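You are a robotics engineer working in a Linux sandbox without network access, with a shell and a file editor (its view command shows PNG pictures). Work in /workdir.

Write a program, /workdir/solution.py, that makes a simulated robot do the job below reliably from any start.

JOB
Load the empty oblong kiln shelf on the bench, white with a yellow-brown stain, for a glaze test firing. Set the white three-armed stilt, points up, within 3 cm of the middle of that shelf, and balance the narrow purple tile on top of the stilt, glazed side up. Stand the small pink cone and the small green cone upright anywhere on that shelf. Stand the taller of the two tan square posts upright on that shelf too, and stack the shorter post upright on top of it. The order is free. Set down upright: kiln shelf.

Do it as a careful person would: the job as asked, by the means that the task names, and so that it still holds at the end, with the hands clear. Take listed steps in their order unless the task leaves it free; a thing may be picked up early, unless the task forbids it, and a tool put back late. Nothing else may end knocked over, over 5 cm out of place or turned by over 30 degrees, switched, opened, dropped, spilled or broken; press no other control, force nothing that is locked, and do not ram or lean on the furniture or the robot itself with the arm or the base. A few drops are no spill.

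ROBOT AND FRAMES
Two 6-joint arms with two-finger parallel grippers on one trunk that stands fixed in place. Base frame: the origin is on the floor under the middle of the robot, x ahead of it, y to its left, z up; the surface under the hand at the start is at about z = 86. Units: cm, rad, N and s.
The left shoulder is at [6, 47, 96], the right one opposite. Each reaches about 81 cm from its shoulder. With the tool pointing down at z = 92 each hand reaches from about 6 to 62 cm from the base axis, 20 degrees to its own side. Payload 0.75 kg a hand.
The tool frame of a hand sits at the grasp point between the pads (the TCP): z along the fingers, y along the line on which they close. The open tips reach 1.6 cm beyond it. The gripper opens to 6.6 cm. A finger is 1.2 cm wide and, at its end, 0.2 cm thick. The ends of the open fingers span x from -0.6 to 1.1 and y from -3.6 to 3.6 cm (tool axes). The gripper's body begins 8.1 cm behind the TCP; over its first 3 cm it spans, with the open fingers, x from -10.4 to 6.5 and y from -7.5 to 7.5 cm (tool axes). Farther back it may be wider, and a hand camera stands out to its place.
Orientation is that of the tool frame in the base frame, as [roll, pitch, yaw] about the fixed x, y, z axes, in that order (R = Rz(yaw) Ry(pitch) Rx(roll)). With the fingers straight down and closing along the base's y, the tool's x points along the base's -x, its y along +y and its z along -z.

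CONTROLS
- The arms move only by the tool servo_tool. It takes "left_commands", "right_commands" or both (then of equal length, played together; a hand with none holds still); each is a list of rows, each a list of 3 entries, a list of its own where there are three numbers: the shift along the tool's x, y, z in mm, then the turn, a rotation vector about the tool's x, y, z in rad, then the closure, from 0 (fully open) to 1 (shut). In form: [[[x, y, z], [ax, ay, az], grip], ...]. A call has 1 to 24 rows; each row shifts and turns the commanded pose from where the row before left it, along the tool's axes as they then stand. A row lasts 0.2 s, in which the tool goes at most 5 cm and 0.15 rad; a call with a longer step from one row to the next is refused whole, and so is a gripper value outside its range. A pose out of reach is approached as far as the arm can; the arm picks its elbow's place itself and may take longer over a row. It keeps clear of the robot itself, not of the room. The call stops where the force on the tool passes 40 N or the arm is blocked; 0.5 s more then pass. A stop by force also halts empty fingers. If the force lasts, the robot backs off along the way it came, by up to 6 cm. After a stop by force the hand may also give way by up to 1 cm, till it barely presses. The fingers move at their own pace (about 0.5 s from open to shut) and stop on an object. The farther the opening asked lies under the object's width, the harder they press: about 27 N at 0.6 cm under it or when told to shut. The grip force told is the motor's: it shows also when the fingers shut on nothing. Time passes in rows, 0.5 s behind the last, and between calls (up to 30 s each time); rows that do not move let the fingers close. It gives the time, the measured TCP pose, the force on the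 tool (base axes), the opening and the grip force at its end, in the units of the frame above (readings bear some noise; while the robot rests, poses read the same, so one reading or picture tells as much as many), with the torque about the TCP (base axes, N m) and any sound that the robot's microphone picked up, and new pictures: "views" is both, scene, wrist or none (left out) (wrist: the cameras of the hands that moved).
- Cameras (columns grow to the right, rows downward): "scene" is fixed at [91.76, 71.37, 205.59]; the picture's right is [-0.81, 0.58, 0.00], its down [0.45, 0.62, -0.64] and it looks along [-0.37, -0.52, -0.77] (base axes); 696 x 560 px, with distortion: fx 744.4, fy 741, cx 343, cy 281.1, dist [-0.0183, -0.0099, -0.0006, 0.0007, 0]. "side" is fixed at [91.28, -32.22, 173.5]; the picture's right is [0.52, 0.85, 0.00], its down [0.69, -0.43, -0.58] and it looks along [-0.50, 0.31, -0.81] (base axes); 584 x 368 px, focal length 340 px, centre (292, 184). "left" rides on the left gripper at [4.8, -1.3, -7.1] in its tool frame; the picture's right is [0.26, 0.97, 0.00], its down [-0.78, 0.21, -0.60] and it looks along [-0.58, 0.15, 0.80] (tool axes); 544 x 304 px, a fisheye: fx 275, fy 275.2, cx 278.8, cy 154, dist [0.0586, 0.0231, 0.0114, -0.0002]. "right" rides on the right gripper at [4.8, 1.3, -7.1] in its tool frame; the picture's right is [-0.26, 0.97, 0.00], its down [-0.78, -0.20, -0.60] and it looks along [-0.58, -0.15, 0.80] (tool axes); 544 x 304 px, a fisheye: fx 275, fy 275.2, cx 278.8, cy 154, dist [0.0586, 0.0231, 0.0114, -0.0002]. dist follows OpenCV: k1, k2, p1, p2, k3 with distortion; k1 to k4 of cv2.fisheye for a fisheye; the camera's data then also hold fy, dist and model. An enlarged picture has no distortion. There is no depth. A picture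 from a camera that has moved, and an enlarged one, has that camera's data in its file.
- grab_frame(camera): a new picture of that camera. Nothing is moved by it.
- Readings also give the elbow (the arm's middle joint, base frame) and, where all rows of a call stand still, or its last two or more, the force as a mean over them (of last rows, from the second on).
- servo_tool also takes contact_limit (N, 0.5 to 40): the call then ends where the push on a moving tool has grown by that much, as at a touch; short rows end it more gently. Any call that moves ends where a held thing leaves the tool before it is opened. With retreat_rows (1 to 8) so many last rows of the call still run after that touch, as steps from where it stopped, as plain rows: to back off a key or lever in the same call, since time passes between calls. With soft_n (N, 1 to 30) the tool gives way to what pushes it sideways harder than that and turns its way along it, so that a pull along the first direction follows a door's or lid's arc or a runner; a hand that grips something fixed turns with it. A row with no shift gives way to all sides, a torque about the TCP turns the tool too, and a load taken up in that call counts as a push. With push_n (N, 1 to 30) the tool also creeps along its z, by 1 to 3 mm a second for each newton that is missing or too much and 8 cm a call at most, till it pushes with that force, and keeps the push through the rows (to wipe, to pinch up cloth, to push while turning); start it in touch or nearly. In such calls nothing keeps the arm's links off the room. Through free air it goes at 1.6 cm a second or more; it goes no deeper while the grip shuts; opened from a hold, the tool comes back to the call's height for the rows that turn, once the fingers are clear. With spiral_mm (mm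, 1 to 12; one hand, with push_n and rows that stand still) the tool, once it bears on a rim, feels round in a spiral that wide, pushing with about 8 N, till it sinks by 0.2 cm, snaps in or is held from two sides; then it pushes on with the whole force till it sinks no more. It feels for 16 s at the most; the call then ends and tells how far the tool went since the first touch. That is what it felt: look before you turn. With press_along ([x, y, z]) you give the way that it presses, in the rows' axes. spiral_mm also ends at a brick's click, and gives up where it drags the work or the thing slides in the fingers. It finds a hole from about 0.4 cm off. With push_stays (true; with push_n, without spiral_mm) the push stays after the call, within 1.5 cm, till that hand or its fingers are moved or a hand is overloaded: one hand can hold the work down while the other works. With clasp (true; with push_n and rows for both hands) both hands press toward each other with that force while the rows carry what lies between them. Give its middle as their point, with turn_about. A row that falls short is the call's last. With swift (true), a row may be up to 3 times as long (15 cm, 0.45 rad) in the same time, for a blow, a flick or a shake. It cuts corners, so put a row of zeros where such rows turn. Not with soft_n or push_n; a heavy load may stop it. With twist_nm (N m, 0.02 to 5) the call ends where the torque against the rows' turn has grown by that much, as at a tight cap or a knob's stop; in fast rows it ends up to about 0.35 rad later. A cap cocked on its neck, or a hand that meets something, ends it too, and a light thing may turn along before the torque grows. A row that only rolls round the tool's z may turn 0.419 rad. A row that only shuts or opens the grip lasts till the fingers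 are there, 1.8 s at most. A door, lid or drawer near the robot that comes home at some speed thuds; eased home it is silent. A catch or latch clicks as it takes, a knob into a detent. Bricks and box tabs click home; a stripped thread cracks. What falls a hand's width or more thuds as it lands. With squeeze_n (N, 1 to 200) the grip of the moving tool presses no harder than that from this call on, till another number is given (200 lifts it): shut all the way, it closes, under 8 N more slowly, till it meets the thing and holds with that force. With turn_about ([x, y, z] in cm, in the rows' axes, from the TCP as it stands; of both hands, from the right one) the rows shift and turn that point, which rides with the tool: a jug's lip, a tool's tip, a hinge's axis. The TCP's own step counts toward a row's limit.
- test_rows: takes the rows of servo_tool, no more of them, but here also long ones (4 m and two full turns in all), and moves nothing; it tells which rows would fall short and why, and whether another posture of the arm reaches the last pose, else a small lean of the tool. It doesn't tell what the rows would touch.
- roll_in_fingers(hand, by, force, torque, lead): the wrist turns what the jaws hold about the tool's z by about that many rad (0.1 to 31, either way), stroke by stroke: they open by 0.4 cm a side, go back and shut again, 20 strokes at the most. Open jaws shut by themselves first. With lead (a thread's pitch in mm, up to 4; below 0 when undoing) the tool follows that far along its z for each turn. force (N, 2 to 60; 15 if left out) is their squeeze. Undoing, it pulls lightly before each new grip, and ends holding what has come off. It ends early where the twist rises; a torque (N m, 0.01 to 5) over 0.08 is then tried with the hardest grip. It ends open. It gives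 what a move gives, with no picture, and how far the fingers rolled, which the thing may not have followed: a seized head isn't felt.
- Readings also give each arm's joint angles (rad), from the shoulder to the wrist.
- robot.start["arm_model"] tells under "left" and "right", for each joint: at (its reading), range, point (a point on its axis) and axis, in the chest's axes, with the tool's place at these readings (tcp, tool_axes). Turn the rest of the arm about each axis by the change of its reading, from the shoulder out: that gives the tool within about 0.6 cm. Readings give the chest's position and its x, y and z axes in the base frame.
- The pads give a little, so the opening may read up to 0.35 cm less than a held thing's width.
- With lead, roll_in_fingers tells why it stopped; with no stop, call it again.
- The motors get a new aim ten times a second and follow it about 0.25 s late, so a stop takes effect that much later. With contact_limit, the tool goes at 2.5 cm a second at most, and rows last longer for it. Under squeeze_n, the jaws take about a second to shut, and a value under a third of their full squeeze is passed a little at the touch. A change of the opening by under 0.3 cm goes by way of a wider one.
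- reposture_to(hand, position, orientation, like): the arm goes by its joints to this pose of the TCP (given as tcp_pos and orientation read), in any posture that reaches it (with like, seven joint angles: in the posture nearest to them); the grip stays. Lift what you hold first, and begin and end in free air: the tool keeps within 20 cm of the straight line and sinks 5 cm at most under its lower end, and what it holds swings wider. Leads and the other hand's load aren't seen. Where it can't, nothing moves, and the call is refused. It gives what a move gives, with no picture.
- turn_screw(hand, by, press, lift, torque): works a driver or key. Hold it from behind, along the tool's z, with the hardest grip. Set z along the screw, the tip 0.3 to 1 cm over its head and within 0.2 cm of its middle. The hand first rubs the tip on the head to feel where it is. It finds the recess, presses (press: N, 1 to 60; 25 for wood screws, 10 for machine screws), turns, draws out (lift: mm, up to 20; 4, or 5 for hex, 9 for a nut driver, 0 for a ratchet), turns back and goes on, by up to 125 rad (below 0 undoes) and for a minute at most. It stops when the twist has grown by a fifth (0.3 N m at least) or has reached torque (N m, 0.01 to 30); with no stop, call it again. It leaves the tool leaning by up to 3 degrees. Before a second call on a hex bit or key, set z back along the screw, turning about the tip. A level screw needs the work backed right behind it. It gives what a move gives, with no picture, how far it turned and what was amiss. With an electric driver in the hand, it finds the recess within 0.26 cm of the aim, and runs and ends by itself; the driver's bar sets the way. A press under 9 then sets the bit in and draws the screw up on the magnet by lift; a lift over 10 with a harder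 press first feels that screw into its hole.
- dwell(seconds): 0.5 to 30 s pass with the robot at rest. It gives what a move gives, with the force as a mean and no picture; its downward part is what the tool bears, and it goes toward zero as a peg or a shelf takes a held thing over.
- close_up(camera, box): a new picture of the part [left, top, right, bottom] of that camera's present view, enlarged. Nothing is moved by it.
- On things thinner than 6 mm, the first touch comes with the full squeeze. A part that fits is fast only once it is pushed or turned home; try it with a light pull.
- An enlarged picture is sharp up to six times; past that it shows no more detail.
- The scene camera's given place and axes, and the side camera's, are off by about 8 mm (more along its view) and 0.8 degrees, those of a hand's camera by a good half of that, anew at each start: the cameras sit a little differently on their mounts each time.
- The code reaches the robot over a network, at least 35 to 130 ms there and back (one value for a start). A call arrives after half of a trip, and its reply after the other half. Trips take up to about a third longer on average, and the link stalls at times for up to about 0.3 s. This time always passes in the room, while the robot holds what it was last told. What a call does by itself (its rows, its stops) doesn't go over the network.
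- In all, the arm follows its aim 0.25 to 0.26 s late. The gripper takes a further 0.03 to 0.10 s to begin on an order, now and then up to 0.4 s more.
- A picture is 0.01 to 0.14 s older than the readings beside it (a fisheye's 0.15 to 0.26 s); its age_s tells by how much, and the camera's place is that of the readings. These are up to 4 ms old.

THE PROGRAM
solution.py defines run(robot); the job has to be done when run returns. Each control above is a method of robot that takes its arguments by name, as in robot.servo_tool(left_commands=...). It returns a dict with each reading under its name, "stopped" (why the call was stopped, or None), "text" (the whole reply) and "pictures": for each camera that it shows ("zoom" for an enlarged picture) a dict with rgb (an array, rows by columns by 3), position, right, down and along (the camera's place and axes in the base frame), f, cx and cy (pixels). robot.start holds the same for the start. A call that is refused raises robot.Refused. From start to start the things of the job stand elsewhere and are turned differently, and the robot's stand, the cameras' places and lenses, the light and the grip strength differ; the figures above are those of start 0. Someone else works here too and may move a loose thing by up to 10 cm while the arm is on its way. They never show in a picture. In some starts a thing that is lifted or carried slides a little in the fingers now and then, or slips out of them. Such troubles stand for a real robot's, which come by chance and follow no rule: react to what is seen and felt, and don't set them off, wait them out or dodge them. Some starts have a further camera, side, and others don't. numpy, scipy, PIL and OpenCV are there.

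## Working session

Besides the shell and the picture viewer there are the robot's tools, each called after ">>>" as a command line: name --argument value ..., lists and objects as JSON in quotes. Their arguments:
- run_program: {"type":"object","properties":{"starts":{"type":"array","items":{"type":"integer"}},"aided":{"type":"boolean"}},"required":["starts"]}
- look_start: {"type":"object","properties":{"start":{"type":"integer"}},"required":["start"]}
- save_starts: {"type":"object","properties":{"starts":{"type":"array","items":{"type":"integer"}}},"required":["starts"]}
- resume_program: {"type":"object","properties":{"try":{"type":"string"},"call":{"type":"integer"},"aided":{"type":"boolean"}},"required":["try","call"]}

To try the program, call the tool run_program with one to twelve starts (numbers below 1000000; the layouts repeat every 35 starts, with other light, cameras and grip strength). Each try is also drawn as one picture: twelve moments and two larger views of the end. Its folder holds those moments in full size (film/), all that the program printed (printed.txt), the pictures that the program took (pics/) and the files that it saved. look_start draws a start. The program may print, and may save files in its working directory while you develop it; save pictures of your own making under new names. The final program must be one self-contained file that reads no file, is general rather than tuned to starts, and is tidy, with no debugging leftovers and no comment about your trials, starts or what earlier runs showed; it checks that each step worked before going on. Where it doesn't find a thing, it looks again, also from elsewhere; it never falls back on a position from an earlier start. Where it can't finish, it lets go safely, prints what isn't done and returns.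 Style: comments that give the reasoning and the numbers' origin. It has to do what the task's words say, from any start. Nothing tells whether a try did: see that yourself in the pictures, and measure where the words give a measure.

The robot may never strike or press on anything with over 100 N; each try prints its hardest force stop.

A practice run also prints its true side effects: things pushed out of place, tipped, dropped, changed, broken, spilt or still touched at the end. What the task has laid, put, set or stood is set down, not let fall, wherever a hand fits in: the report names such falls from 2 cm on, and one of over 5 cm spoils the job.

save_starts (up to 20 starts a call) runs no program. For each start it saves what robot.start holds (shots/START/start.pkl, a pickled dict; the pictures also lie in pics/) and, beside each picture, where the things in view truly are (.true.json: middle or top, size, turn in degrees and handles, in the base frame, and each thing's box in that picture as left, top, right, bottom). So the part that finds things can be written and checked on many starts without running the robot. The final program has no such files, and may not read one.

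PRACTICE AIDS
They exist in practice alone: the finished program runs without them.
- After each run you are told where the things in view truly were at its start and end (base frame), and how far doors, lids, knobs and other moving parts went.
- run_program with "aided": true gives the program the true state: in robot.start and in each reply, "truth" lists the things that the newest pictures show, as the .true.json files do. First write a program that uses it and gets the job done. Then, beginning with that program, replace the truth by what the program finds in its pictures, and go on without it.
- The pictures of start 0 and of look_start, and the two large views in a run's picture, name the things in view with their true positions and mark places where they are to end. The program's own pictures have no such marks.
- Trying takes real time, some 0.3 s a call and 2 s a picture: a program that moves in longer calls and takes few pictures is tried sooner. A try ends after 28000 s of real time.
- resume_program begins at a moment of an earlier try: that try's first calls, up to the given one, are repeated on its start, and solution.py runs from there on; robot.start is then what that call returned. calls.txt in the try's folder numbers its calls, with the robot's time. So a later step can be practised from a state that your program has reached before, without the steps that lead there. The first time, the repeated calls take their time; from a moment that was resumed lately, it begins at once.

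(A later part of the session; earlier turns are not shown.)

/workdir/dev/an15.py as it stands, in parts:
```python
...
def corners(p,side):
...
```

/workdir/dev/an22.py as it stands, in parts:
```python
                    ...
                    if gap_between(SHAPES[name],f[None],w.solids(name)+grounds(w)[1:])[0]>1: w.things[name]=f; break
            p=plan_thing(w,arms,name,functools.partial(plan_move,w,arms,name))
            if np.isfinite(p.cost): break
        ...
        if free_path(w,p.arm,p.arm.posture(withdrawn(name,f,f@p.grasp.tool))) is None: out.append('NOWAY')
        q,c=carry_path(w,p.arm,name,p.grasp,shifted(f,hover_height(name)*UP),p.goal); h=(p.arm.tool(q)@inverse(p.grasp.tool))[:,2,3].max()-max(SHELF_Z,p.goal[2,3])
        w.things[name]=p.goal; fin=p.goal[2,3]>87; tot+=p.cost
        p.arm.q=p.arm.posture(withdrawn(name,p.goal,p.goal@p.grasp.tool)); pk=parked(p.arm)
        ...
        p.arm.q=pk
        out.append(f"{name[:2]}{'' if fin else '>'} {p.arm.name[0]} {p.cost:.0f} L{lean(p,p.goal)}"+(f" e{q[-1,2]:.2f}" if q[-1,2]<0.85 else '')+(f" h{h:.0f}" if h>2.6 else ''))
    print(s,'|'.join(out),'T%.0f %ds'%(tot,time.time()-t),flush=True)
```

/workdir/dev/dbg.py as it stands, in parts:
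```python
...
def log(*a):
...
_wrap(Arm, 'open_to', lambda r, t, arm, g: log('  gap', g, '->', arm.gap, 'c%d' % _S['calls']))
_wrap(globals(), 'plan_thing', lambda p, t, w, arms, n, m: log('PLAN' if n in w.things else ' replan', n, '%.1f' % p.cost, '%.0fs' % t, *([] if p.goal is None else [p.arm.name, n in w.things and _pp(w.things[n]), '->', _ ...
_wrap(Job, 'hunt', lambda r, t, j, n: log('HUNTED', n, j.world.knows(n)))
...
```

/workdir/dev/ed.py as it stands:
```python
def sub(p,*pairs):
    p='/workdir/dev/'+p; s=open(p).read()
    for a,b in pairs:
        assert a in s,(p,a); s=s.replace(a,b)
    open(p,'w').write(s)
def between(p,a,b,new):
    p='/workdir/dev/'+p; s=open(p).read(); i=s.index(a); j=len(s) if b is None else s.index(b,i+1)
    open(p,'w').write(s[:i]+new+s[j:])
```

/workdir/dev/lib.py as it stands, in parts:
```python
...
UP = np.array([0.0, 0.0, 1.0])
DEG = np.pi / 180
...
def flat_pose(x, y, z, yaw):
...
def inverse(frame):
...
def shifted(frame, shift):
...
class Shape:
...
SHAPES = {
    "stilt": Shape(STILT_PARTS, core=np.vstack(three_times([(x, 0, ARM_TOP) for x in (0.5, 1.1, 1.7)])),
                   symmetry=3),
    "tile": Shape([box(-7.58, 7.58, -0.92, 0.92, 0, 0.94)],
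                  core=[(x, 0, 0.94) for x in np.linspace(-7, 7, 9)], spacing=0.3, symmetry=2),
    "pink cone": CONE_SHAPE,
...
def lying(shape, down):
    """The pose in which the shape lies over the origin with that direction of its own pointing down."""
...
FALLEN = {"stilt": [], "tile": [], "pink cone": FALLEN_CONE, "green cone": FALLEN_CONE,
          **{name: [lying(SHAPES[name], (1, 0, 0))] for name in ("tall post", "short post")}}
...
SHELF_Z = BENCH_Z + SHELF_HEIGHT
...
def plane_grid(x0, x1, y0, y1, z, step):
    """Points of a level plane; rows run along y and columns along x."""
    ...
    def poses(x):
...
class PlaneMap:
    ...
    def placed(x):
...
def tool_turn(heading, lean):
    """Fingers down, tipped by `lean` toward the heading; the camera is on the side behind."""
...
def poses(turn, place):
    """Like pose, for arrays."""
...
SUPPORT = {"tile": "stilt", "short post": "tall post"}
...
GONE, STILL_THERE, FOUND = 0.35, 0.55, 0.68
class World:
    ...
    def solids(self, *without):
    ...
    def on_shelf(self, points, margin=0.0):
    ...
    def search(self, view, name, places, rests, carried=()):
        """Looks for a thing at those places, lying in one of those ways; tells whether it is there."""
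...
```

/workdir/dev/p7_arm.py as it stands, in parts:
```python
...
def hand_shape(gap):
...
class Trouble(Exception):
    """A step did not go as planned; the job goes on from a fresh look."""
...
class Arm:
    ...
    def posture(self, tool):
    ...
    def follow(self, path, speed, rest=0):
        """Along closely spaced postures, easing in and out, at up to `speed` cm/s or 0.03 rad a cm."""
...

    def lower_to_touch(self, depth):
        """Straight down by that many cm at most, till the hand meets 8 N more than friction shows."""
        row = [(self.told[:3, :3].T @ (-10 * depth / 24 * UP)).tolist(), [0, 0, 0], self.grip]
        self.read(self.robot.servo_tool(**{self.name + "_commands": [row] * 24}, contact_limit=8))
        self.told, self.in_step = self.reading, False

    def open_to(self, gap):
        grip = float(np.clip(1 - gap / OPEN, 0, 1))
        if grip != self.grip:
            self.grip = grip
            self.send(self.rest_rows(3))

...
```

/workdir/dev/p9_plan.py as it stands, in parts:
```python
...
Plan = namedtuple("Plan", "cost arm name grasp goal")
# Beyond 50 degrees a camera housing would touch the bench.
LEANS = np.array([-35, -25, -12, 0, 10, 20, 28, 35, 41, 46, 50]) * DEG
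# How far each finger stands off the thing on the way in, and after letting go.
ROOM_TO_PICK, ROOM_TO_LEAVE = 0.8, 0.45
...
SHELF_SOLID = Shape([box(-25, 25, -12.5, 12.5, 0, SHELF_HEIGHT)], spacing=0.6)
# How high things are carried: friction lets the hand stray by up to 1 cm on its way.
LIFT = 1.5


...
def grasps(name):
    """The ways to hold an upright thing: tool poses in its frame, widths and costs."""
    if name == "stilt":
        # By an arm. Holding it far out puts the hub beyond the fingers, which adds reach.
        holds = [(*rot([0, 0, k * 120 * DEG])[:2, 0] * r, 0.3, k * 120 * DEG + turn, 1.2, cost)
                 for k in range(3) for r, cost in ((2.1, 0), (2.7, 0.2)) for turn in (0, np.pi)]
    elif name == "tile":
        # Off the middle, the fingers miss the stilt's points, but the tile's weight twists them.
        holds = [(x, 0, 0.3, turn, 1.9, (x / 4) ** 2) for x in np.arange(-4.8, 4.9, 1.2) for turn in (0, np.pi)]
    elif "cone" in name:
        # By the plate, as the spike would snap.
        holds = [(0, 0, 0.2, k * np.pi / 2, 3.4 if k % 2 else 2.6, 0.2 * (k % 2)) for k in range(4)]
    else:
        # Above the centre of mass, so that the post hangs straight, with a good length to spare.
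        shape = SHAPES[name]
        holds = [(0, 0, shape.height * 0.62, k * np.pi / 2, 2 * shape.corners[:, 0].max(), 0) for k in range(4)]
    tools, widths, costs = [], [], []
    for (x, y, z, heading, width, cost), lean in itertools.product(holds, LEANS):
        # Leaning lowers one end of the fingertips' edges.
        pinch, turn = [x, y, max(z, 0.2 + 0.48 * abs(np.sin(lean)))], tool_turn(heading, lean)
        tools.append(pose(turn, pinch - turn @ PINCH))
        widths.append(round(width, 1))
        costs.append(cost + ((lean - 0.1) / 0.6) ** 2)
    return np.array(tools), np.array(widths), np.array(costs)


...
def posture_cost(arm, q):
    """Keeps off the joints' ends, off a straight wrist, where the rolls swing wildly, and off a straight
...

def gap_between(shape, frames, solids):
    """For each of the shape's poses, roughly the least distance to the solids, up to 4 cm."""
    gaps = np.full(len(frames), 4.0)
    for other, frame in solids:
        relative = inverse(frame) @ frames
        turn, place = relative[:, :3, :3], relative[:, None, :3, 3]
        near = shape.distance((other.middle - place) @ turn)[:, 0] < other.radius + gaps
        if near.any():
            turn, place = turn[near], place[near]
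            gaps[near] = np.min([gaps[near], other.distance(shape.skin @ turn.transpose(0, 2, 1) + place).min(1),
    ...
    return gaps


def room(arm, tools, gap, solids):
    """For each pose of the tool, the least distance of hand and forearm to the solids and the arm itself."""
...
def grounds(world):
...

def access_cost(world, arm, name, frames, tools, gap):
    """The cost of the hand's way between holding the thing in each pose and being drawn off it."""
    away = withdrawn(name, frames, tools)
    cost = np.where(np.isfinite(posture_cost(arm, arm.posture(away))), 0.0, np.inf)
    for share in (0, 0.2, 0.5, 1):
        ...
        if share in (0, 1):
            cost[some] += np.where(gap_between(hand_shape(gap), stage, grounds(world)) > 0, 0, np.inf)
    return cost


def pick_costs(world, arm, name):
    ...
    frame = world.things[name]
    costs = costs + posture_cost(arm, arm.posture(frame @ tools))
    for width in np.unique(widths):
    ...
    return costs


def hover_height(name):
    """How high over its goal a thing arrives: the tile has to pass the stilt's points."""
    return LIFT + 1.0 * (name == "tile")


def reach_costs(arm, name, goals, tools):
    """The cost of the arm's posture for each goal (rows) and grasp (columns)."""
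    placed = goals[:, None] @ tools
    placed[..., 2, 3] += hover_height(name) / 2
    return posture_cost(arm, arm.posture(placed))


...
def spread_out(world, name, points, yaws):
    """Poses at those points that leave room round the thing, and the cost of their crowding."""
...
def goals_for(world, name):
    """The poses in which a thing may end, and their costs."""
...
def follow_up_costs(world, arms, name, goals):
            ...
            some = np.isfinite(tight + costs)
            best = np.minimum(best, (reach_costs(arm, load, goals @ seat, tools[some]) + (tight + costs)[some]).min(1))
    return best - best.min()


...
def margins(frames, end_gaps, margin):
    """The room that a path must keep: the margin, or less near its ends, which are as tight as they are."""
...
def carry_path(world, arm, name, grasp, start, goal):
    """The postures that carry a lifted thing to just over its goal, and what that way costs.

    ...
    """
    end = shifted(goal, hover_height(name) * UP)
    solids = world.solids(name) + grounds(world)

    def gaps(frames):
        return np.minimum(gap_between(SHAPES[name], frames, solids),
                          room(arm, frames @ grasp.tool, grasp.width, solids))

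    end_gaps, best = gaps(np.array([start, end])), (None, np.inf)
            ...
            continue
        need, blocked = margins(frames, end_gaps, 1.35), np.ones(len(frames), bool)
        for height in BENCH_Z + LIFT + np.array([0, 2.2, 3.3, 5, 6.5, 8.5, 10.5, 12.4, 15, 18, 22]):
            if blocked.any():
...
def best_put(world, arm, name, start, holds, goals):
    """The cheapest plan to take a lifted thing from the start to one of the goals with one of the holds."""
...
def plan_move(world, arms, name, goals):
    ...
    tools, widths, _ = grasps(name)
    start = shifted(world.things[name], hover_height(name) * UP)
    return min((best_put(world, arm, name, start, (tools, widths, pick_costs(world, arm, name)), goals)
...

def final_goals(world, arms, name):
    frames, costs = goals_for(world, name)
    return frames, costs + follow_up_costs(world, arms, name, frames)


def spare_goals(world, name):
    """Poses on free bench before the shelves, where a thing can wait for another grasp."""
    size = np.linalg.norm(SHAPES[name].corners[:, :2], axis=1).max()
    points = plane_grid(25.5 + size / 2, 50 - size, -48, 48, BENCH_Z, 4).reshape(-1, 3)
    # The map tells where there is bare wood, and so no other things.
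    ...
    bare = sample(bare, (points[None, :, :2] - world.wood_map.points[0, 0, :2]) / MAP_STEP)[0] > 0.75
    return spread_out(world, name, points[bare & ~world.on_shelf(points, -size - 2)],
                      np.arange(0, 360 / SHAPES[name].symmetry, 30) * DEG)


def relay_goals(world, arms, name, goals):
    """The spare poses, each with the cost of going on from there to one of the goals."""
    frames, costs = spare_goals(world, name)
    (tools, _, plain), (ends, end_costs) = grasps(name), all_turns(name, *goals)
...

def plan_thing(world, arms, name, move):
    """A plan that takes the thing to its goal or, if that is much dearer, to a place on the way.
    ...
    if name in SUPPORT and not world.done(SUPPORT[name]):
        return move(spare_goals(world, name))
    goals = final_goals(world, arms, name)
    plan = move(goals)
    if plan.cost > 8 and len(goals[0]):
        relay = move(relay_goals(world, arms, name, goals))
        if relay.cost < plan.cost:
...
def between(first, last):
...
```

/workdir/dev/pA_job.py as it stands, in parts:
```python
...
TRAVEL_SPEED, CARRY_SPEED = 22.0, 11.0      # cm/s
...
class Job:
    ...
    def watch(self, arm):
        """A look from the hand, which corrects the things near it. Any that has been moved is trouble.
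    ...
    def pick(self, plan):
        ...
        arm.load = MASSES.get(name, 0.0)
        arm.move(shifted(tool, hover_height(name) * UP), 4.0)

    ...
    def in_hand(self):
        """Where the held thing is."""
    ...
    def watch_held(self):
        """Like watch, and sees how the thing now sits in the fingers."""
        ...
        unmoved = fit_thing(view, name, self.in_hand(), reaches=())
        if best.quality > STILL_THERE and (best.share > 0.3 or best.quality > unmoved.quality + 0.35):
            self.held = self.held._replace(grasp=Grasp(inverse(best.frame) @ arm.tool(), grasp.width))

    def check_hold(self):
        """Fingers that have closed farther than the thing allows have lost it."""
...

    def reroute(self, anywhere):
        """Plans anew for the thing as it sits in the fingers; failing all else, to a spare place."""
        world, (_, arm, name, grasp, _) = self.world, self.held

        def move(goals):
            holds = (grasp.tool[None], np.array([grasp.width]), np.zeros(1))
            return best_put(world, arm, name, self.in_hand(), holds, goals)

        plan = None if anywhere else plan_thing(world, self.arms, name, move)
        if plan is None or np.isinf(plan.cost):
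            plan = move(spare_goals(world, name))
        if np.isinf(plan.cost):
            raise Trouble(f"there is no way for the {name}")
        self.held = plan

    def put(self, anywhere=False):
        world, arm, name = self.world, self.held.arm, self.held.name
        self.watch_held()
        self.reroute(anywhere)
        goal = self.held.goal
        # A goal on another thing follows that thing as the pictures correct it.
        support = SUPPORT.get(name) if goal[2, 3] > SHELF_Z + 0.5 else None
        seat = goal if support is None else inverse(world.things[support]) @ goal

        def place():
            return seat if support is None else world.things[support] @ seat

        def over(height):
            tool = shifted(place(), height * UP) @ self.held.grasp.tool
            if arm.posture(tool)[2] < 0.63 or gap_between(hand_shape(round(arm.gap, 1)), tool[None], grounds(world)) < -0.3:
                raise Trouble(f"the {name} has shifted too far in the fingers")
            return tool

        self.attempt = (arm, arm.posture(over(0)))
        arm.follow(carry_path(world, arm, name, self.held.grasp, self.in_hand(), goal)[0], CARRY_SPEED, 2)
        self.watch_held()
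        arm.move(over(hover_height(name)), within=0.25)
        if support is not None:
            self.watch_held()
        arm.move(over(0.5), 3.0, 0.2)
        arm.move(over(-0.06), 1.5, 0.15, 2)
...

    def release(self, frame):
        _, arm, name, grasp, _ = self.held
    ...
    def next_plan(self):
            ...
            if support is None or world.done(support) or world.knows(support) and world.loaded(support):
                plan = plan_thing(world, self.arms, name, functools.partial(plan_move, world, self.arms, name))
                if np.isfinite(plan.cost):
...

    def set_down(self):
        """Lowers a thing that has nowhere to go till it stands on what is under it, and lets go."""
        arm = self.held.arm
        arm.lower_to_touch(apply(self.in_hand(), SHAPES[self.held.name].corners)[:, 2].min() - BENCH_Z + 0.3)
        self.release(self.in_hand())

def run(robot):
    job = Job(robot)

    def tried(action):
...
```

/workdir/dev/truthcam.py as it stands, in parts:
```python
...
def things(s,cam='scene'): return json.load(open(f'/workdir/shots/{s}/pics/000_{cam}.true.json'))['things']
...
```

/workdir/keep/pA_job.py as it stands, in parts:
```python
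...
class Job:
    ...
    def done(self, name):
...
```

View /workdir/dev/v.png

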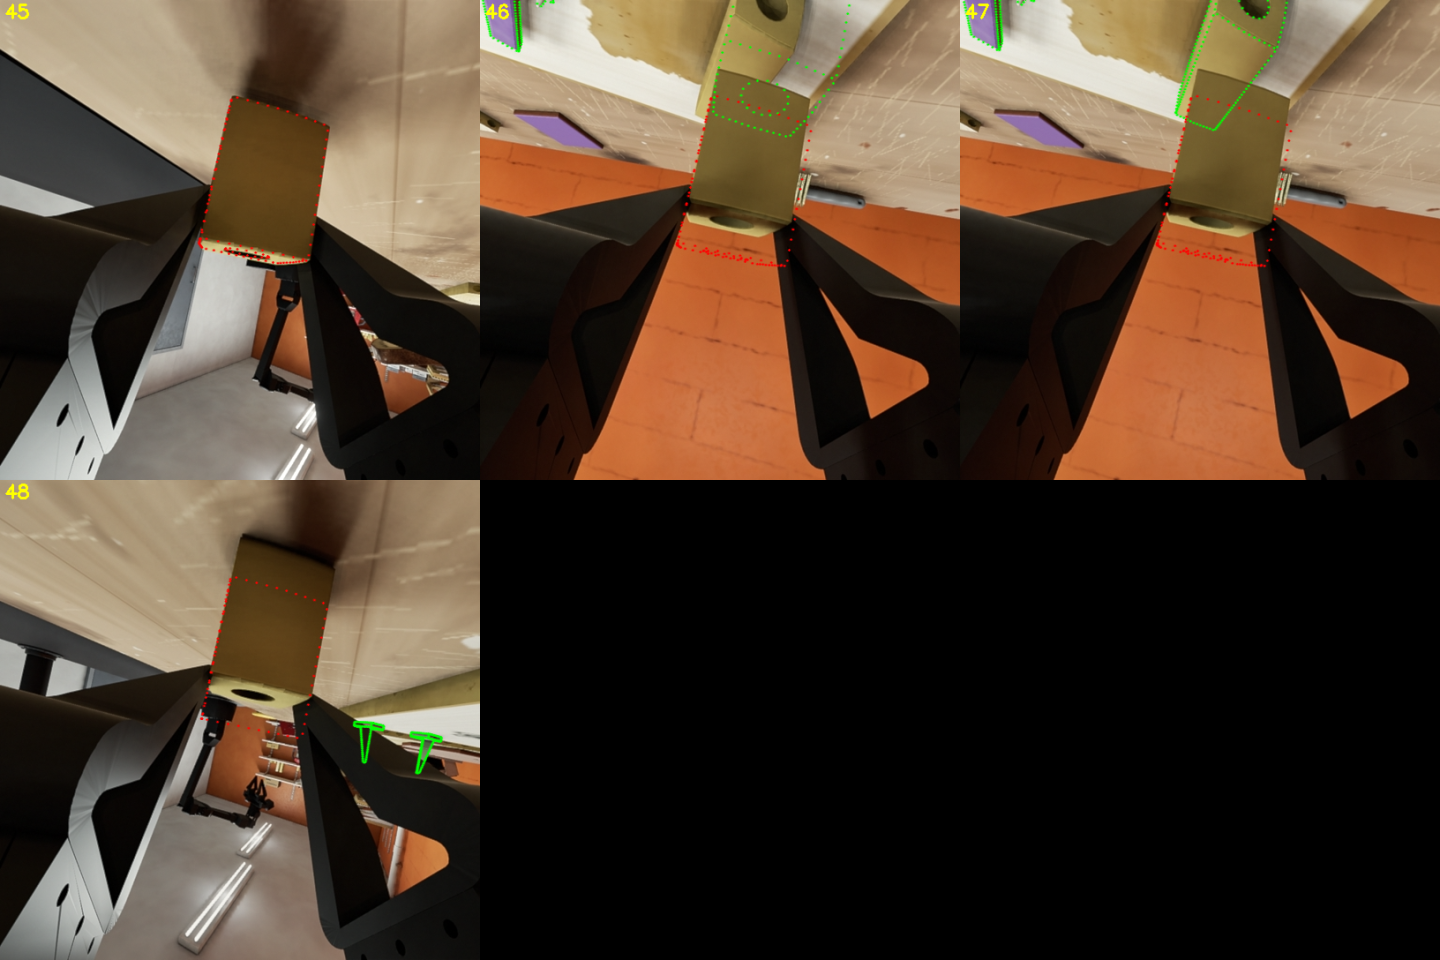

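```bash
cd /workdir && cat > dev/slides.py <<'E'
import re,glob,sys,numpy as np
for f in sorted(sum((glob.glob(f'/workdir/runs/{a}*/log.txt') for a in sys.argv[1:]),[])):
    name=None;k=0;last=None
    for l in open(f):
        if 'PLAN' in l: name=l.split('PLAN')[1][:7];k=0
        m=re.search(r'look \w+ (v\d+)',l)
        if m: v=m[1]
        if 'in hand' in l:
            k+=1
            a,b=[np.array(x.split(),float) for x in re.findall(r'\[(.*?)\]',l)[:2]]
            if np.linalg.norm(a)>0.35 or np.linalg.norm(b)>5 or float(re.search(r'q(\d\.\d+)',l)[1])<0.6 and float(re.search(r' s(\d\.\d+)',l)[1])>0.3: print(f.split('/')[-2],v,name,k,l[17:150].rstrip())
E
python dev/slides.py 011; grep "in hand\|PLAN" runs/011_start216/log.txt | cut -c1-140 | head -24
```

```text
011_start142 v017  tile 5 2  q1.00 s0.38 u1.00 [-0.02 -0.06  0.19] [-0.34  7.65  2.23] gap 1.78 (68.58 -22.76 92.46 y178 t8.0)
011_start142 v023  pink c 1  q0.89 s0.45 u1.00 [ 0.05  0.02 -0.48] [  5.15 -24.14  -0.49] gap 2.45 (28.60 -22.98 87.72 y-95 t25.0)
011_start216 v032  green  2  q1.00 s0.54 u0.69 [ 0.21 -0.   -0.38] [-0.9  -0.36 -0.77] gap 3.31 (62.08 -7.72 89.86 y137)
011_start216 v047  short  2  q0.81 s0.75 u0.33 [-0.07  0.05  0.66] [ 0.37  4.48 -1.19] gap 3.73 (66.84 31.27 99.72 y165 t4.5)
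011_start216 v048  short  3  q0.98 s0.78 u0.70 [ 1.2  -0.03  0.74] [-0.4  -4.48  0.85] gap 3.73 (46.68 27.97 86.21 y60 t4.5)
011_start290 v026  pink c 4  q0.95 s0.77 u0.77 [0.04 0.01 0.38] [-0.65 -0.5   0.39] gap 2.51 (57.82 32.78 89.23 y165 t1.0)
011_start290 v031  green  1  q0.92 s0.74 u0.90 [ 0.15  0.03 -0.17] [-0.48  5.25 -0.21] gap 2.48 (30.01 -25.15 87.49 y146 t5.0)
011_start401 v047  short  2  q0.97 s0.69 u0.35 [0.72 0.02 0.66] [ 1.4   9.27 -1.09] gap 3.71 (57.35 -0.66 99.19 y-45 t9.0)
  86.1 PLAN stilt 6.2 1s left (33.15 18.28 86.00 y2) -> (68.16 12.65 88.20 y-75) lean 46 at [-1.35 -2.34  0.55] c44
 111.8    in hand q0.67 s0.08 u0.67 [-0. -0. -0.] [0. 0. 0.] gap 1.07 (32.99 18.15 87.25 y1)
 123.1    in hand q0.67 s0.08 u0.67 [-0. -0. -0.] [0. 0. 0.] gap 1.07 (68.10 12.62 89.58 y-75)
 145.6 PLAN tile 6.9 0s left (30.47 4.91 86.00 y153) -> (68.68 13.03 89.37 y134) lean 46 at [4.8  0.   0.55] c76
 175.0    in hand q0.97 s0.33 u0.75 [-0.07 -0.01 -0.09] [ 1.68 -0.91  0.88] gap 1.79 (30.49 4.73 88.51 y151 t1.1)
 186.2    in hand q0.92 s0.34 u0.87 [ 0.05  0.02 -0.03] [-0.95  0.77 -0.3 ] gap 1.79 (68.78 13.26 91.79 y135 t0.8)
 189.9    in hand q0.89 s0.33 u0.90 [ 0.05 -0.02 -0.1 ] [-0.65  0.18  0.63] gap 1.8 (68.66 13.05 92.07 y134 t0.8)
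 215.6 PLAN pink cone 2.7 1s right (24.26 -4.89 86.00 y172) -> (53.91 -4.71 88.20 y45) lean 35 at [0.   0.   0.48] c112
 245.3    in hand q0.98 s0.18 u0.98 [-0. -0. -0.] [0. 0. 0.] gap 2.49 (24.20 -4.83 87.26 y173)
 260.7    in hand q0.96 s0.46 u0.99 [-0.06 -0.01 -0.03] [ 0.76 -1.14  0.45] gap 2.49 (54.03 -4.64 89.80 y44 t1.1)
 288.9 PLAN green cone 5.5 0s right (40.14 -23.63 86.00 y-151) -> (63.86 -8.06 88.20 y135) lean 46 at [0.   0.   0.55] c146
 316.3    in hand q0.76 s0.16 u0.76 [-0. -0. -0.] [0. 0. 0.] gap 3.31 (39.87 -23.21 87.22 y-151)
 327.0    in hand q1.00 s0.54 u0.69 [ 0.21 -0.   -0.38] [-0.9  -0.36 -0.77] gap 3.31 (62.08 -7.72 89.86 y137)
 354.5 PLAN tall post 2.7 1s left (36.59 26.02 86.00 y8) -> (66.22 31.77 88.20 y75) lean 35 at [0.   0.   6.29] c177
 379.4    in hand q0.95 s0.76 u0.67 [ 0.13 -0.06 -0.18] [-0.11  0.57 -0.44] gap 4.18 (36.40 25.88 87.32 y8)
 390.4    in hand q0.94 s0.82 u0.93 [-0.09  0.05  0.05] [ 0.54  1.51 -0.49] gap 4.18 (66.28 31.87 89.70 y75 t1.6)
 418.5 PLAN short post 4.6 11s left (30.07 38.95 86.00 y47) -> (66.33 31.73 98.35 y165) lean 46 at [0.   0.   3.12] c208
 459.6 PLAN short post 4.5 7s left (31.08 31.88 86.00 y49) -> (66.33 31.73 98.35 y165) lean 46 at [0.   0.   3.12] c219
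 493.1    in hand q0.97 s0.70 u0.95 [ 0.03 -0.03 -0.18] [-0.6   2.5   0.26] gap 3.73 (31.29 31.92 87.51 y49 t2.6)
 518.9    in hand q0.81 s0.75 u0.33 [-0.07  0.05  0.66] [ 0.37  4.48 -1.19] gap 3.73 (66.84 31.27 99.72 y165 t4.5)
 536.7    in hand q0.98 s0.78 u0.70 [ 1.2  -0.03  0.74] [-0.4  -4.48  0.85] gap 3.73 (46.68 27.97 86.21 y60 t4.5)
 565.7 PLAN tall post inf 1s
```

```bash
cd /workdir/dev
python - <<'E'
from ed import *
sub('p9_plan.py',
('''# Beyond 50 degrees a camera housing would touch the bench.
LEANS = np.array([-35, -25, -12, 0, 10, 20, 28, 35, 41, 46, 50]) * DEG
''','''# How the fingers lean against a thing's own vertical; the steep ones serve for one that has fallen over.
LEANS = np.array([-35, -25, -12, 0, 10, 20, 28, 35, 41, 46, 50]) * DEG
STEEP_LEANS = np.array([-115, -100, -85, -70, -60, -52, -44, 56, 65, 75, 90, 105, 120]) * DEG
'''),
('''# How high things are carried: friction lets the hand stray by up to 1 cm on its way.
LIFT = 1.5
''','''# How high things are carried: the hand strays by 0.3 cm, and a thing may slide down in it by 1.4 cm.
# Other things, which a touch would upset, are passed higher still.
LIFT, EXTRA_LIFT = 1.8, 1.2
'''),
('''        # Above the centre of mass, so that the post hangs straight, with a good length to spare.
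''','''        # Not below the centre of mass, so that the post hangs straight, with a good length to slide.
'''),
("shape.height * 0.62, k","max(shape.height / 2, shape.height - 4), k"),
('''itertools.product(holds, LEANS):
        # Leaning lowers one end of the fingertips' edges.
        pinch, turn = [x, y, max(z, 0.2 + 0.48 * abs(np.sin(lean)))], tool_turn(heading, lean)
''','''itertools.product(holds, [*LEANS, *STEEP_LEANS] if FALLEN[name] else LEANS):
        # Leaning lowers one end of the fingertips' edges.
        pinch, turn = [x, y, max(z, 0.2 + 0.48 * min(abs(np.sin(lean)), 0.77))], tool_turn(heading, lean)
'''),
("costs.append(cost + ((lean - 0.1) / 0.6) ** 2)","costs.append(cost)"),
('''def gap_between(''','''def pose_cost(arm, tools):
    """The cost of picking or putting with the tool so. Leaning too far, a camera housing meets the bench."""
    lean = np.arctan2(-tools[..., 2, 0], -tools[..., 2, 2])
    fine = (lean > -46 * DEG) & (lean < 57 * DEG) & (np.abs(tools[..., 2, 1]) < 0.4)
    costs = np.full(lean.shape, np.inf)
    costs[fine] = 0.5 * ((lean[fine] - 0.1) / 0.6) ** 2 + posture_cost(arm, arm.posture(tools[fine]))
    return costs


def gap_between('''),
("grounds(world)) > 0, 0, np.inf)","grounds(world)) > -spare, 0, np.inf)"),
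("def access_cost(world, arm, name, frames, tools, gap):\n    \"\"\"The cost of the hand's way between holding the thing in each pose and being drawn off it.\"\"\"",
 "def access_cost(world, arm, name, frames, tools, gap):\n    \"\"\"The cost of the hand's way between holding the thing in each pose and being drawn off it.\"\"\"\n    # Fingertips that hold a thing very low may touch the ground with it.\n    spare = 0.0 if name in world.things else 0.35"),
("costs = costs + posture_cost(arm, arm.posture(frame @ tools))","costs = costs + pose_cost(arm, frame @ tools)"),
("    return posture_cost(arm, arm.posture(placed))","    return pose_cost(arm, placed)"),
('''    """How high over its goal a thing arrives: the tile has to pass the stilt's points."""
    return LIFT + 1.0 * (name == "tile")
''','''    """How high over its goal a thing arrives."""
    return LIFT + EXTRA_LIFT * (name in SUPPORT)
'''),
("    placed[..., 2, 3] += hover_height(name) / 2","    placed[..., 2, 3] += 1.0"),
('''        return np.minimum(gap_between(SHAPES[name], frames, solids),
                          room(arm, frames @ grasp.tool, grasp.width, solids))
''','''        sagged = poses(frames[:, :3, :3], frames[:, :3, 3] - EXTRA_LIFT * UP)
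        return np.min([gap_between(SHAPES[name], frames, solids), gap_between(SHAPES[name], sagged, world.solids(name)),
                       room(arm, frames @ grasp.tool, grasp.width, solids)], 0)
'''),
("margins(frames, end_gaps, 1.35)","margins(frames, end_gaps, LIFT - 0.15)"),
("np.array([0, 2.2, 3.3, 5, 6.5, 8.5, 10.5, 12.4, 15, 18, 22])","np.array([0, 1.2, 2.2, 3.4, 4.6, 6, 7.5, 9.6, 11.5, 13.6, 16, 19, 23])"),
("start = shifted(world.things[name], hover_height(name) * UP)","start = shifted(world.things[name], LIFT * UP)"),
("    end = shifted(goal, hover_height(name) * UP)\n","    end = shifted(goal, hover_height(goal) * UP)\n"),
('''def hover_height(name):
    """How high over its goal a thing arrives."""
    return LIFT + EXTRA_LIFT * (name in SUPPORT)
''','''def on_support(name, goal):
    return name in SUPPORT and goal[2, 3] > SHELF_Z + 0.5 and goal[2, 2] > 0.9


def hover_height(name, goal):
    """How high over its goal a thing arrives."""
    return LIFT + EXTRA_LIFT * on_support(name, goal)
'''),("hover_height(goal)","hover_height(name, goal)"),
('''def reach_costs(arm, name, goals, tools):''','''def reach_costs(arm, goals, tools):'''),
("reach_costs(arm, load, ","reach_costs(arm, "),("reach_costs(arm, name, ","reach_costs(arm, "),
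('''def final_goals(world, arms, name):
    frames, costs = goals_for(world, name)
''','''def final_goals(world, arms, name, start):
    frames, costs = goals_for(world, name)
    if "cone" in name and start[2, 2] < 0.5:
        # The hand can't turn a fallen cone all the way up. Let go on an edge of its plate and leaning
        # by 30 degrees, half of what would tip it, the cone rights itself.
        tilts = np.array([lying(SHAPES[name], (0.58 * x, 0.58 * y, -1)) for x, y in ((1, 0), (-1, 0), (0, 1), (0, -1))])
        return (frames[::5, None] @ tilts).reshape(-1, 4, 4), np.repeat(costs[::5], 4)
'''),
('''def spare_goals(world, name):
    """Poses on free bench before the shelves, where a thing can wait for another grasp."""
''','''def spare_goals(world, name, start):
    """Poses on free bench before the shelves, where a thing can wait for another grasp.

    One that has fallen over may also stay on its side, and only be turned.
    """
'''),
('''    return spread_out(world, name, points[bare & ~world.on_shelf(points, -size - 2)],
                      np.arange(0, 360 / SHAPES[name].symmetry, 30) * DEG)
''','''    points = points[bare & ~world.on_shelf(points, -size - 2)]
    frames, costs = spread_out(world, name, points, np.arange(0, 360 / SHAPES[name].symmetry, 30) * DEG)
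    if start[2, 2] < 0.5 and FALLEN[name]:
        flat, crowding = spread_out(world, name, points, np.arange(0, 360, 45) * DEG)
        rest = max(FALLEN[name], key=lambda frame: frame[2, :3] @ start[2, :3])
        frames, costs = np.concatenate([frames, flat @ rest]), np.r_[costs, crowding + 3]
    return frames, costs
'''),
("    size = np.linalg.norm(SHAPES[name].corners[:, :2], axis=1).max()\n    points = plane_grid(25.5","    size = SHAPES[name].radius\n    points = plane_grid(25.5"),
("def relay_goals(world, arms, name, goals):","def relay_goals(world, arms, name, start, goals):"),
("frames, costs = spare_goals(world, name)","frames, costs = spare_goals(world, name, start)"),
("def plan_thing(world, arms, name, move):","def plan_thing(world, arms, name, start, move):"),
("move(spare_goals(world, name))","move(spare_goals(world, name, start))"),
("goals = final_goals(world, arms, name)","goals = final_goals(world, arms, name, start)"),
("relay_goals(world, arms, name, goals))","relay_goals(world, arms, name, start, goals))"),
)
between('p7_arm.py','    def lower_to_touch','    def open_to','')
sub('pA_job.py',
("arm.move(shifted(tool, hover_height(name) * UP), 4.0)","arm.move(shifted(tool, LIFT * UP), 4.0)"),
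("plan_thing(world, self.arms, name, functools.partial(plan_move, world, self.arms, name))","plan_thing(world, self.arms, name, world.things[name],\n                                  functools.partial(plan_move, world, self.arms, name))"),
('''        if best.quality > STILL_THERE and (best.share > 0.3 or best.quality > unmoved.quality + 0.35):
''','''        if best.quality > max(STILL_THERE, unmoved.quality + (0.02 if best.share > 0.3 else 0.35)):
'''))
between('pA_job.py','    def reroute(','    def release(','''    def reroute(self, anywhere):
        """Plans anew for the thing as it sits in the fingers; failing all else, to a spare place.

        Tells whether there is a way.
        """
        world, (_, arm, name, grasp, _), start = self.world, self.held, self.in_hand()

        def move(goals):
            return best_put(world, arm, name, start, (grasp.tool[None], np.array([grasp.width]), np.zeros(1)), goals)

        plan = None if anywhere else plan_thing(world, self.arms, name, start, move)
        if plan is None or np.isinf(plan.cost):
            plan = move(spare_goals(world, name, start))
        if np.isfinite(plan.cost):
            self.held = plan
        return np.isfinite(plan.cost)

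    def carry(self):
        """To over the goal. At the top of a climb, a look tells whether the thing still hangs as high."""
        for stop in (True, False):
            _, arm, name, grasp, goal = self.held
            path, _ = carry_path(self.world, arm, name, grasp, self.in_hand(), goal)
            if path is None:
                raise Trouble(f"the way for the {name} is barred")
            heights = (arm.tool(path) @ inverse(grasp.tool))[:, 2, 3]
            top = (heights > heights.max() - 0.1).argmax()
            stop = stop and heights[top] > heights[0] + 5
            arm.follow(path[:top + 1] if stop else path, CARRY_SPEED, 2)
            self.watch_held()
            if not stop:
                break

    def put(self, anywhere=False):
        world, arm, name = self.world, self.held.arm, self.held.name
        self.watch_held()
        if not self.reroute(anywhere):
            self.set_down()
            return
        goal = self.held.goal
        # A goal on another thing follows that thing as the pictures correct it.
        support = SUPPORT[name] if on_support(name, goal) else None
        seat = goal if support is None else inverse(world.things[support]) @ goal

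        def place():
            return seat if support is None else world.things[support] @ seat

        def over(height):
            tool = shifted(place(), height * UP) @ self.held.grasp.tool
            ground = gap_between(hand_shape(round(arm.gap, 1)), tool[None], grounds(world))[0]
            if arm.posture(tool)[2] < 0.63 or ground < -0.5:
                raise Trouble(f"the {name} has shifted too far in the fingers")
            return tool

        self.attempt = (arm, arm.posture(over(0)))
        self.carry()
        arm.move(over(hover_height(name, goal)), within=0.3)
        if support is not None:
            arm.move(over(1.6), 3.0, 0.2)
            self.watch_held()
            arm.move(over(1.6), 3.0, 0.2)
        arm.move(over(0.5), 3.0, 0.2)
        arm.move(over(-0.06), 1.5, 0.15, 2)
        self.check_hold()
        self.release(place())
        self.watch(arm)

    def set_down(self):
        """Lowers a thing that has nowhere to go till it stands on what is under it, and lets go."""
        arm, name, frame = self.held.arm, self.held.name, self.in_hand()
        lower = np.array([shifted(frame, -depth * UP) for depth in np.arange(0, 30, 0.1)])
        frame = lower[(gap_between(SHAPES[name], lower, self.world.solids() + grounds(self.world)) < 0).argmax()]
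        arm.move(frame @ self.held.grasp.tool, 3.0, 0.2)
        self.release(frame)

''')
between('pA_job.py','\n    def set_down(self):\n        """Lowers a thing that has nowhere to go till it stands on what is under it, and lets go."""\n        arm = self.held.arm','\n\ndef run(','')
sub('pA_job.py',("(0.02 if best.share","(0.02 if best.share"))
sub('dbg.py',("lambda p, t, w, arms, n, m:","lambda p, t, w, arms, n, *m:"))
sub('an22.py',("plan_thing(w,arms,name,functools","plan_thing(w,arms,name,w.things[name],functools"),("shifted(f,hover_height(name)*UP)","shifted(f,LIFT*UP)"),
("w.things[name]=p.goal; fin=p.goal[2,3]>87;","w.things[name]=p.goal if not 0.5<p.goal[2,2]<0.95 else flat_pose(*p.goal[:2,3],SHELF_Z,0); fin=w.done(name);"),("lean(p,p.goal)}\"","lean(p,p.goal)}\"+(f'/{lean(p,f)}' if f[2,2]<0.5 else '')"))
E
sh build.sh dev/dbg.py; export OMP_NUM_THREADS=1; (timeout 550 python an22.py F1 $(seq 0 2 16) > o1.txt 2>&1 &); timeout 550 python an22.py F1 $(seq 1 2 16) > o2.txt 2>&1; sleep 15; cat o1.txt o2.txt
```

```text
0 st l 3 L35|ti l 5 L28 h4|pi r 4 L45/-25 h3|gr r 6 L45/-25 h3|ta> l 18 L0/0|ta> r 3 L-35/55|ta l 1 L10|sh l 7 L56/-34 h3 T46 36s
2 st r 3 L35|ti r 6 L-25 h4|pi r 3 L35/-35 h3|gr r 4 L45/-36 h3|ta> l 7 L-44/46|ta r 6 L41 h4|sh> l 5 L50/-40|sh r 6 L46 h3 T40 29s
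4 st l 2 L28 h4|ti l 4 L20 h4|pi l 3 L-40/31 h4|gr r 4 L-40/31 h4|ta l 9 L56/-34 h4|sh l 5 L46/-44 h3 T28 19s
6 st l 6 L46|ti l 7 L41 h4|pi r 3 L45/-26 h4|gr> r 6 L11/11|gr l 4 L45/-36 h3|ta l 7 L46/-44 h3|sh l 5 L50/-40 h3 T38 11s
8 st l 2 L20 h3|ti l 4 L20 h4|pi r 2 L35/-35 h3|gr> r 6 L-4/-4|gr r 5 L45/-36 h3|ta l 4 L46/-44 h3|shor:X|STUCK T24 7s
10 st l 3 L35|ti l 5 L28 h4|pi r 3 L35/-36 h4|gr r 5 L45/-26|ta l 4 L50/-40 h3|sh l 7 L-44/46 h3 T27 6s
12 st r 3 L28 h3|ti r 5 L20 h6|pi r 3 L26/-44 h3|gr r 4 L35/-36 h4|ta r 7 L-44/46 h3|sh l 5 L56/-34 h5 T28 9s
1 st l 1 L20|ti l 4 L10 h4|pi r 4 L-40/31 h4|gr r 4 L45/-36 h3|ta l 4 L50/-40 h4|sh l 5 L46/-44 h3 T21 16s
3 st l 5 L35 h4|ti l 5 L28 h4|pi r 3 L35/-36 h4|gr r 5 L45/-26 h4|ta> l 14 L30/30|ta> r 3 L-44/46|ta l 1 L10|sh l 5 L50/-40 h3 T41 24s
5 st l 4 L46|ti l 5 L28 h4|pi r 3 L35/-36 h4|gr r 3 L45/-26 h4|ta l 5 L46/-44 h3|sh l 5 L46/-44 h3 T25 12s
7 st r 3 L35|ti r 5 L28 h4|pi> r 5 L-4/-4|pi r 4 L35/-46 h3|gr> r 5 L-4/-4|gr r 4 L35/-46 h3|ta> r 6 L-44/46|ta l 4 L41|sh> l 5 L5/5|sh l 6 L56/-34 h5 T47 12s
9 st r 6 L46|ti r 8 L46 h4|pi r 3 L35/-36 h4|gr r 3 L45/-26|ta r 8 L56/-34 h3|sh> l 4 L-44/46|sh r 5 L41 h3 T37 18s
11 st r 5 L46|ti r 7 L41 e0.84 h4|pi r 4 L45/-26 h4|gr r 6 L45/-36 h3|ta l 7 L-35/55 h4|sh l 5 L46/-44 h3 T34 8s
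13 st l 1 L20|ti l 4 L20 h4|pi l 3 L35/-36|gr> r 4 L56/-44|gr l 3 L35|tall:X|STUCK T15 5s
15 st l 6 L50 e0.82|ti l 7 L46 h4|pi r 3 L35/-36 h4|gr r 6 L45/-25 h3|ta l 4 L56/-34 h4|sh l 5 L46/-44 h3 T31 12s
```

```bash
cd /workdir && ls && ls dev && wc -l dev/p*.py
```

```text
dev
keep
pics
runs
shots
solution.py
start0
allj.pkl
an1.py
an10.py
an11.py
an12.py
an13.py
an14.py
an15.py
an16.py
an17.py
an18.py
an19.py
an2.py
an20.py
an21.py
an22.py
an23.py
an24.py
an25.py
an26.py
an27.py
an3.py
an4.py
an5.py
an6.py
an7.py
an8.py
an9.py
build.sh
cal19.pkl
cal20.pkl
cal32.pkl
cal5.pkl
dbg.py
devu.py
ed.py
exp1.py
exp2.py
exp3.py
fr1.py
fr2.py
fr3.py
fr4.py
kin.py
lib.py
loc11.pkl
loc20.pkl
loc21.pkl
loc29.pkl
loc31.pkl
loc7.pkl
mkset.py
mont.py
o1.txt
o2.txt
p0_base.py
p1_view.py
p2_shapes.py
p3_shelf.py
p4_map.py
p5_find.py
p6_chain.py
p7_arm.py
p8_world.py
p9_plan.py
pA_job.py
set11.pkl
set19.pkl
set20.pkl
set21.pkl
set29.pkl
set31.pkl
set32.pkl
set5.pkl
set7.pkl
show.py
slides.py
tab.py
top.py
truthcam.py
v.png
vis0.py
    83 dev/p0_base.py
   110 dev/p1_view.py
   219 dev/p2_shapes.py
    75 dev/p3_shelf.py
   148 dev/p4_map.py
   149 dev/p5_find.py
    69 dev/p6_chain.py
   233 dev/p7_arm.py
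   234 dev/p8_world.py
   437 dev/p9_plan.py
   348 dev/pA_job.py
  2105 total
```

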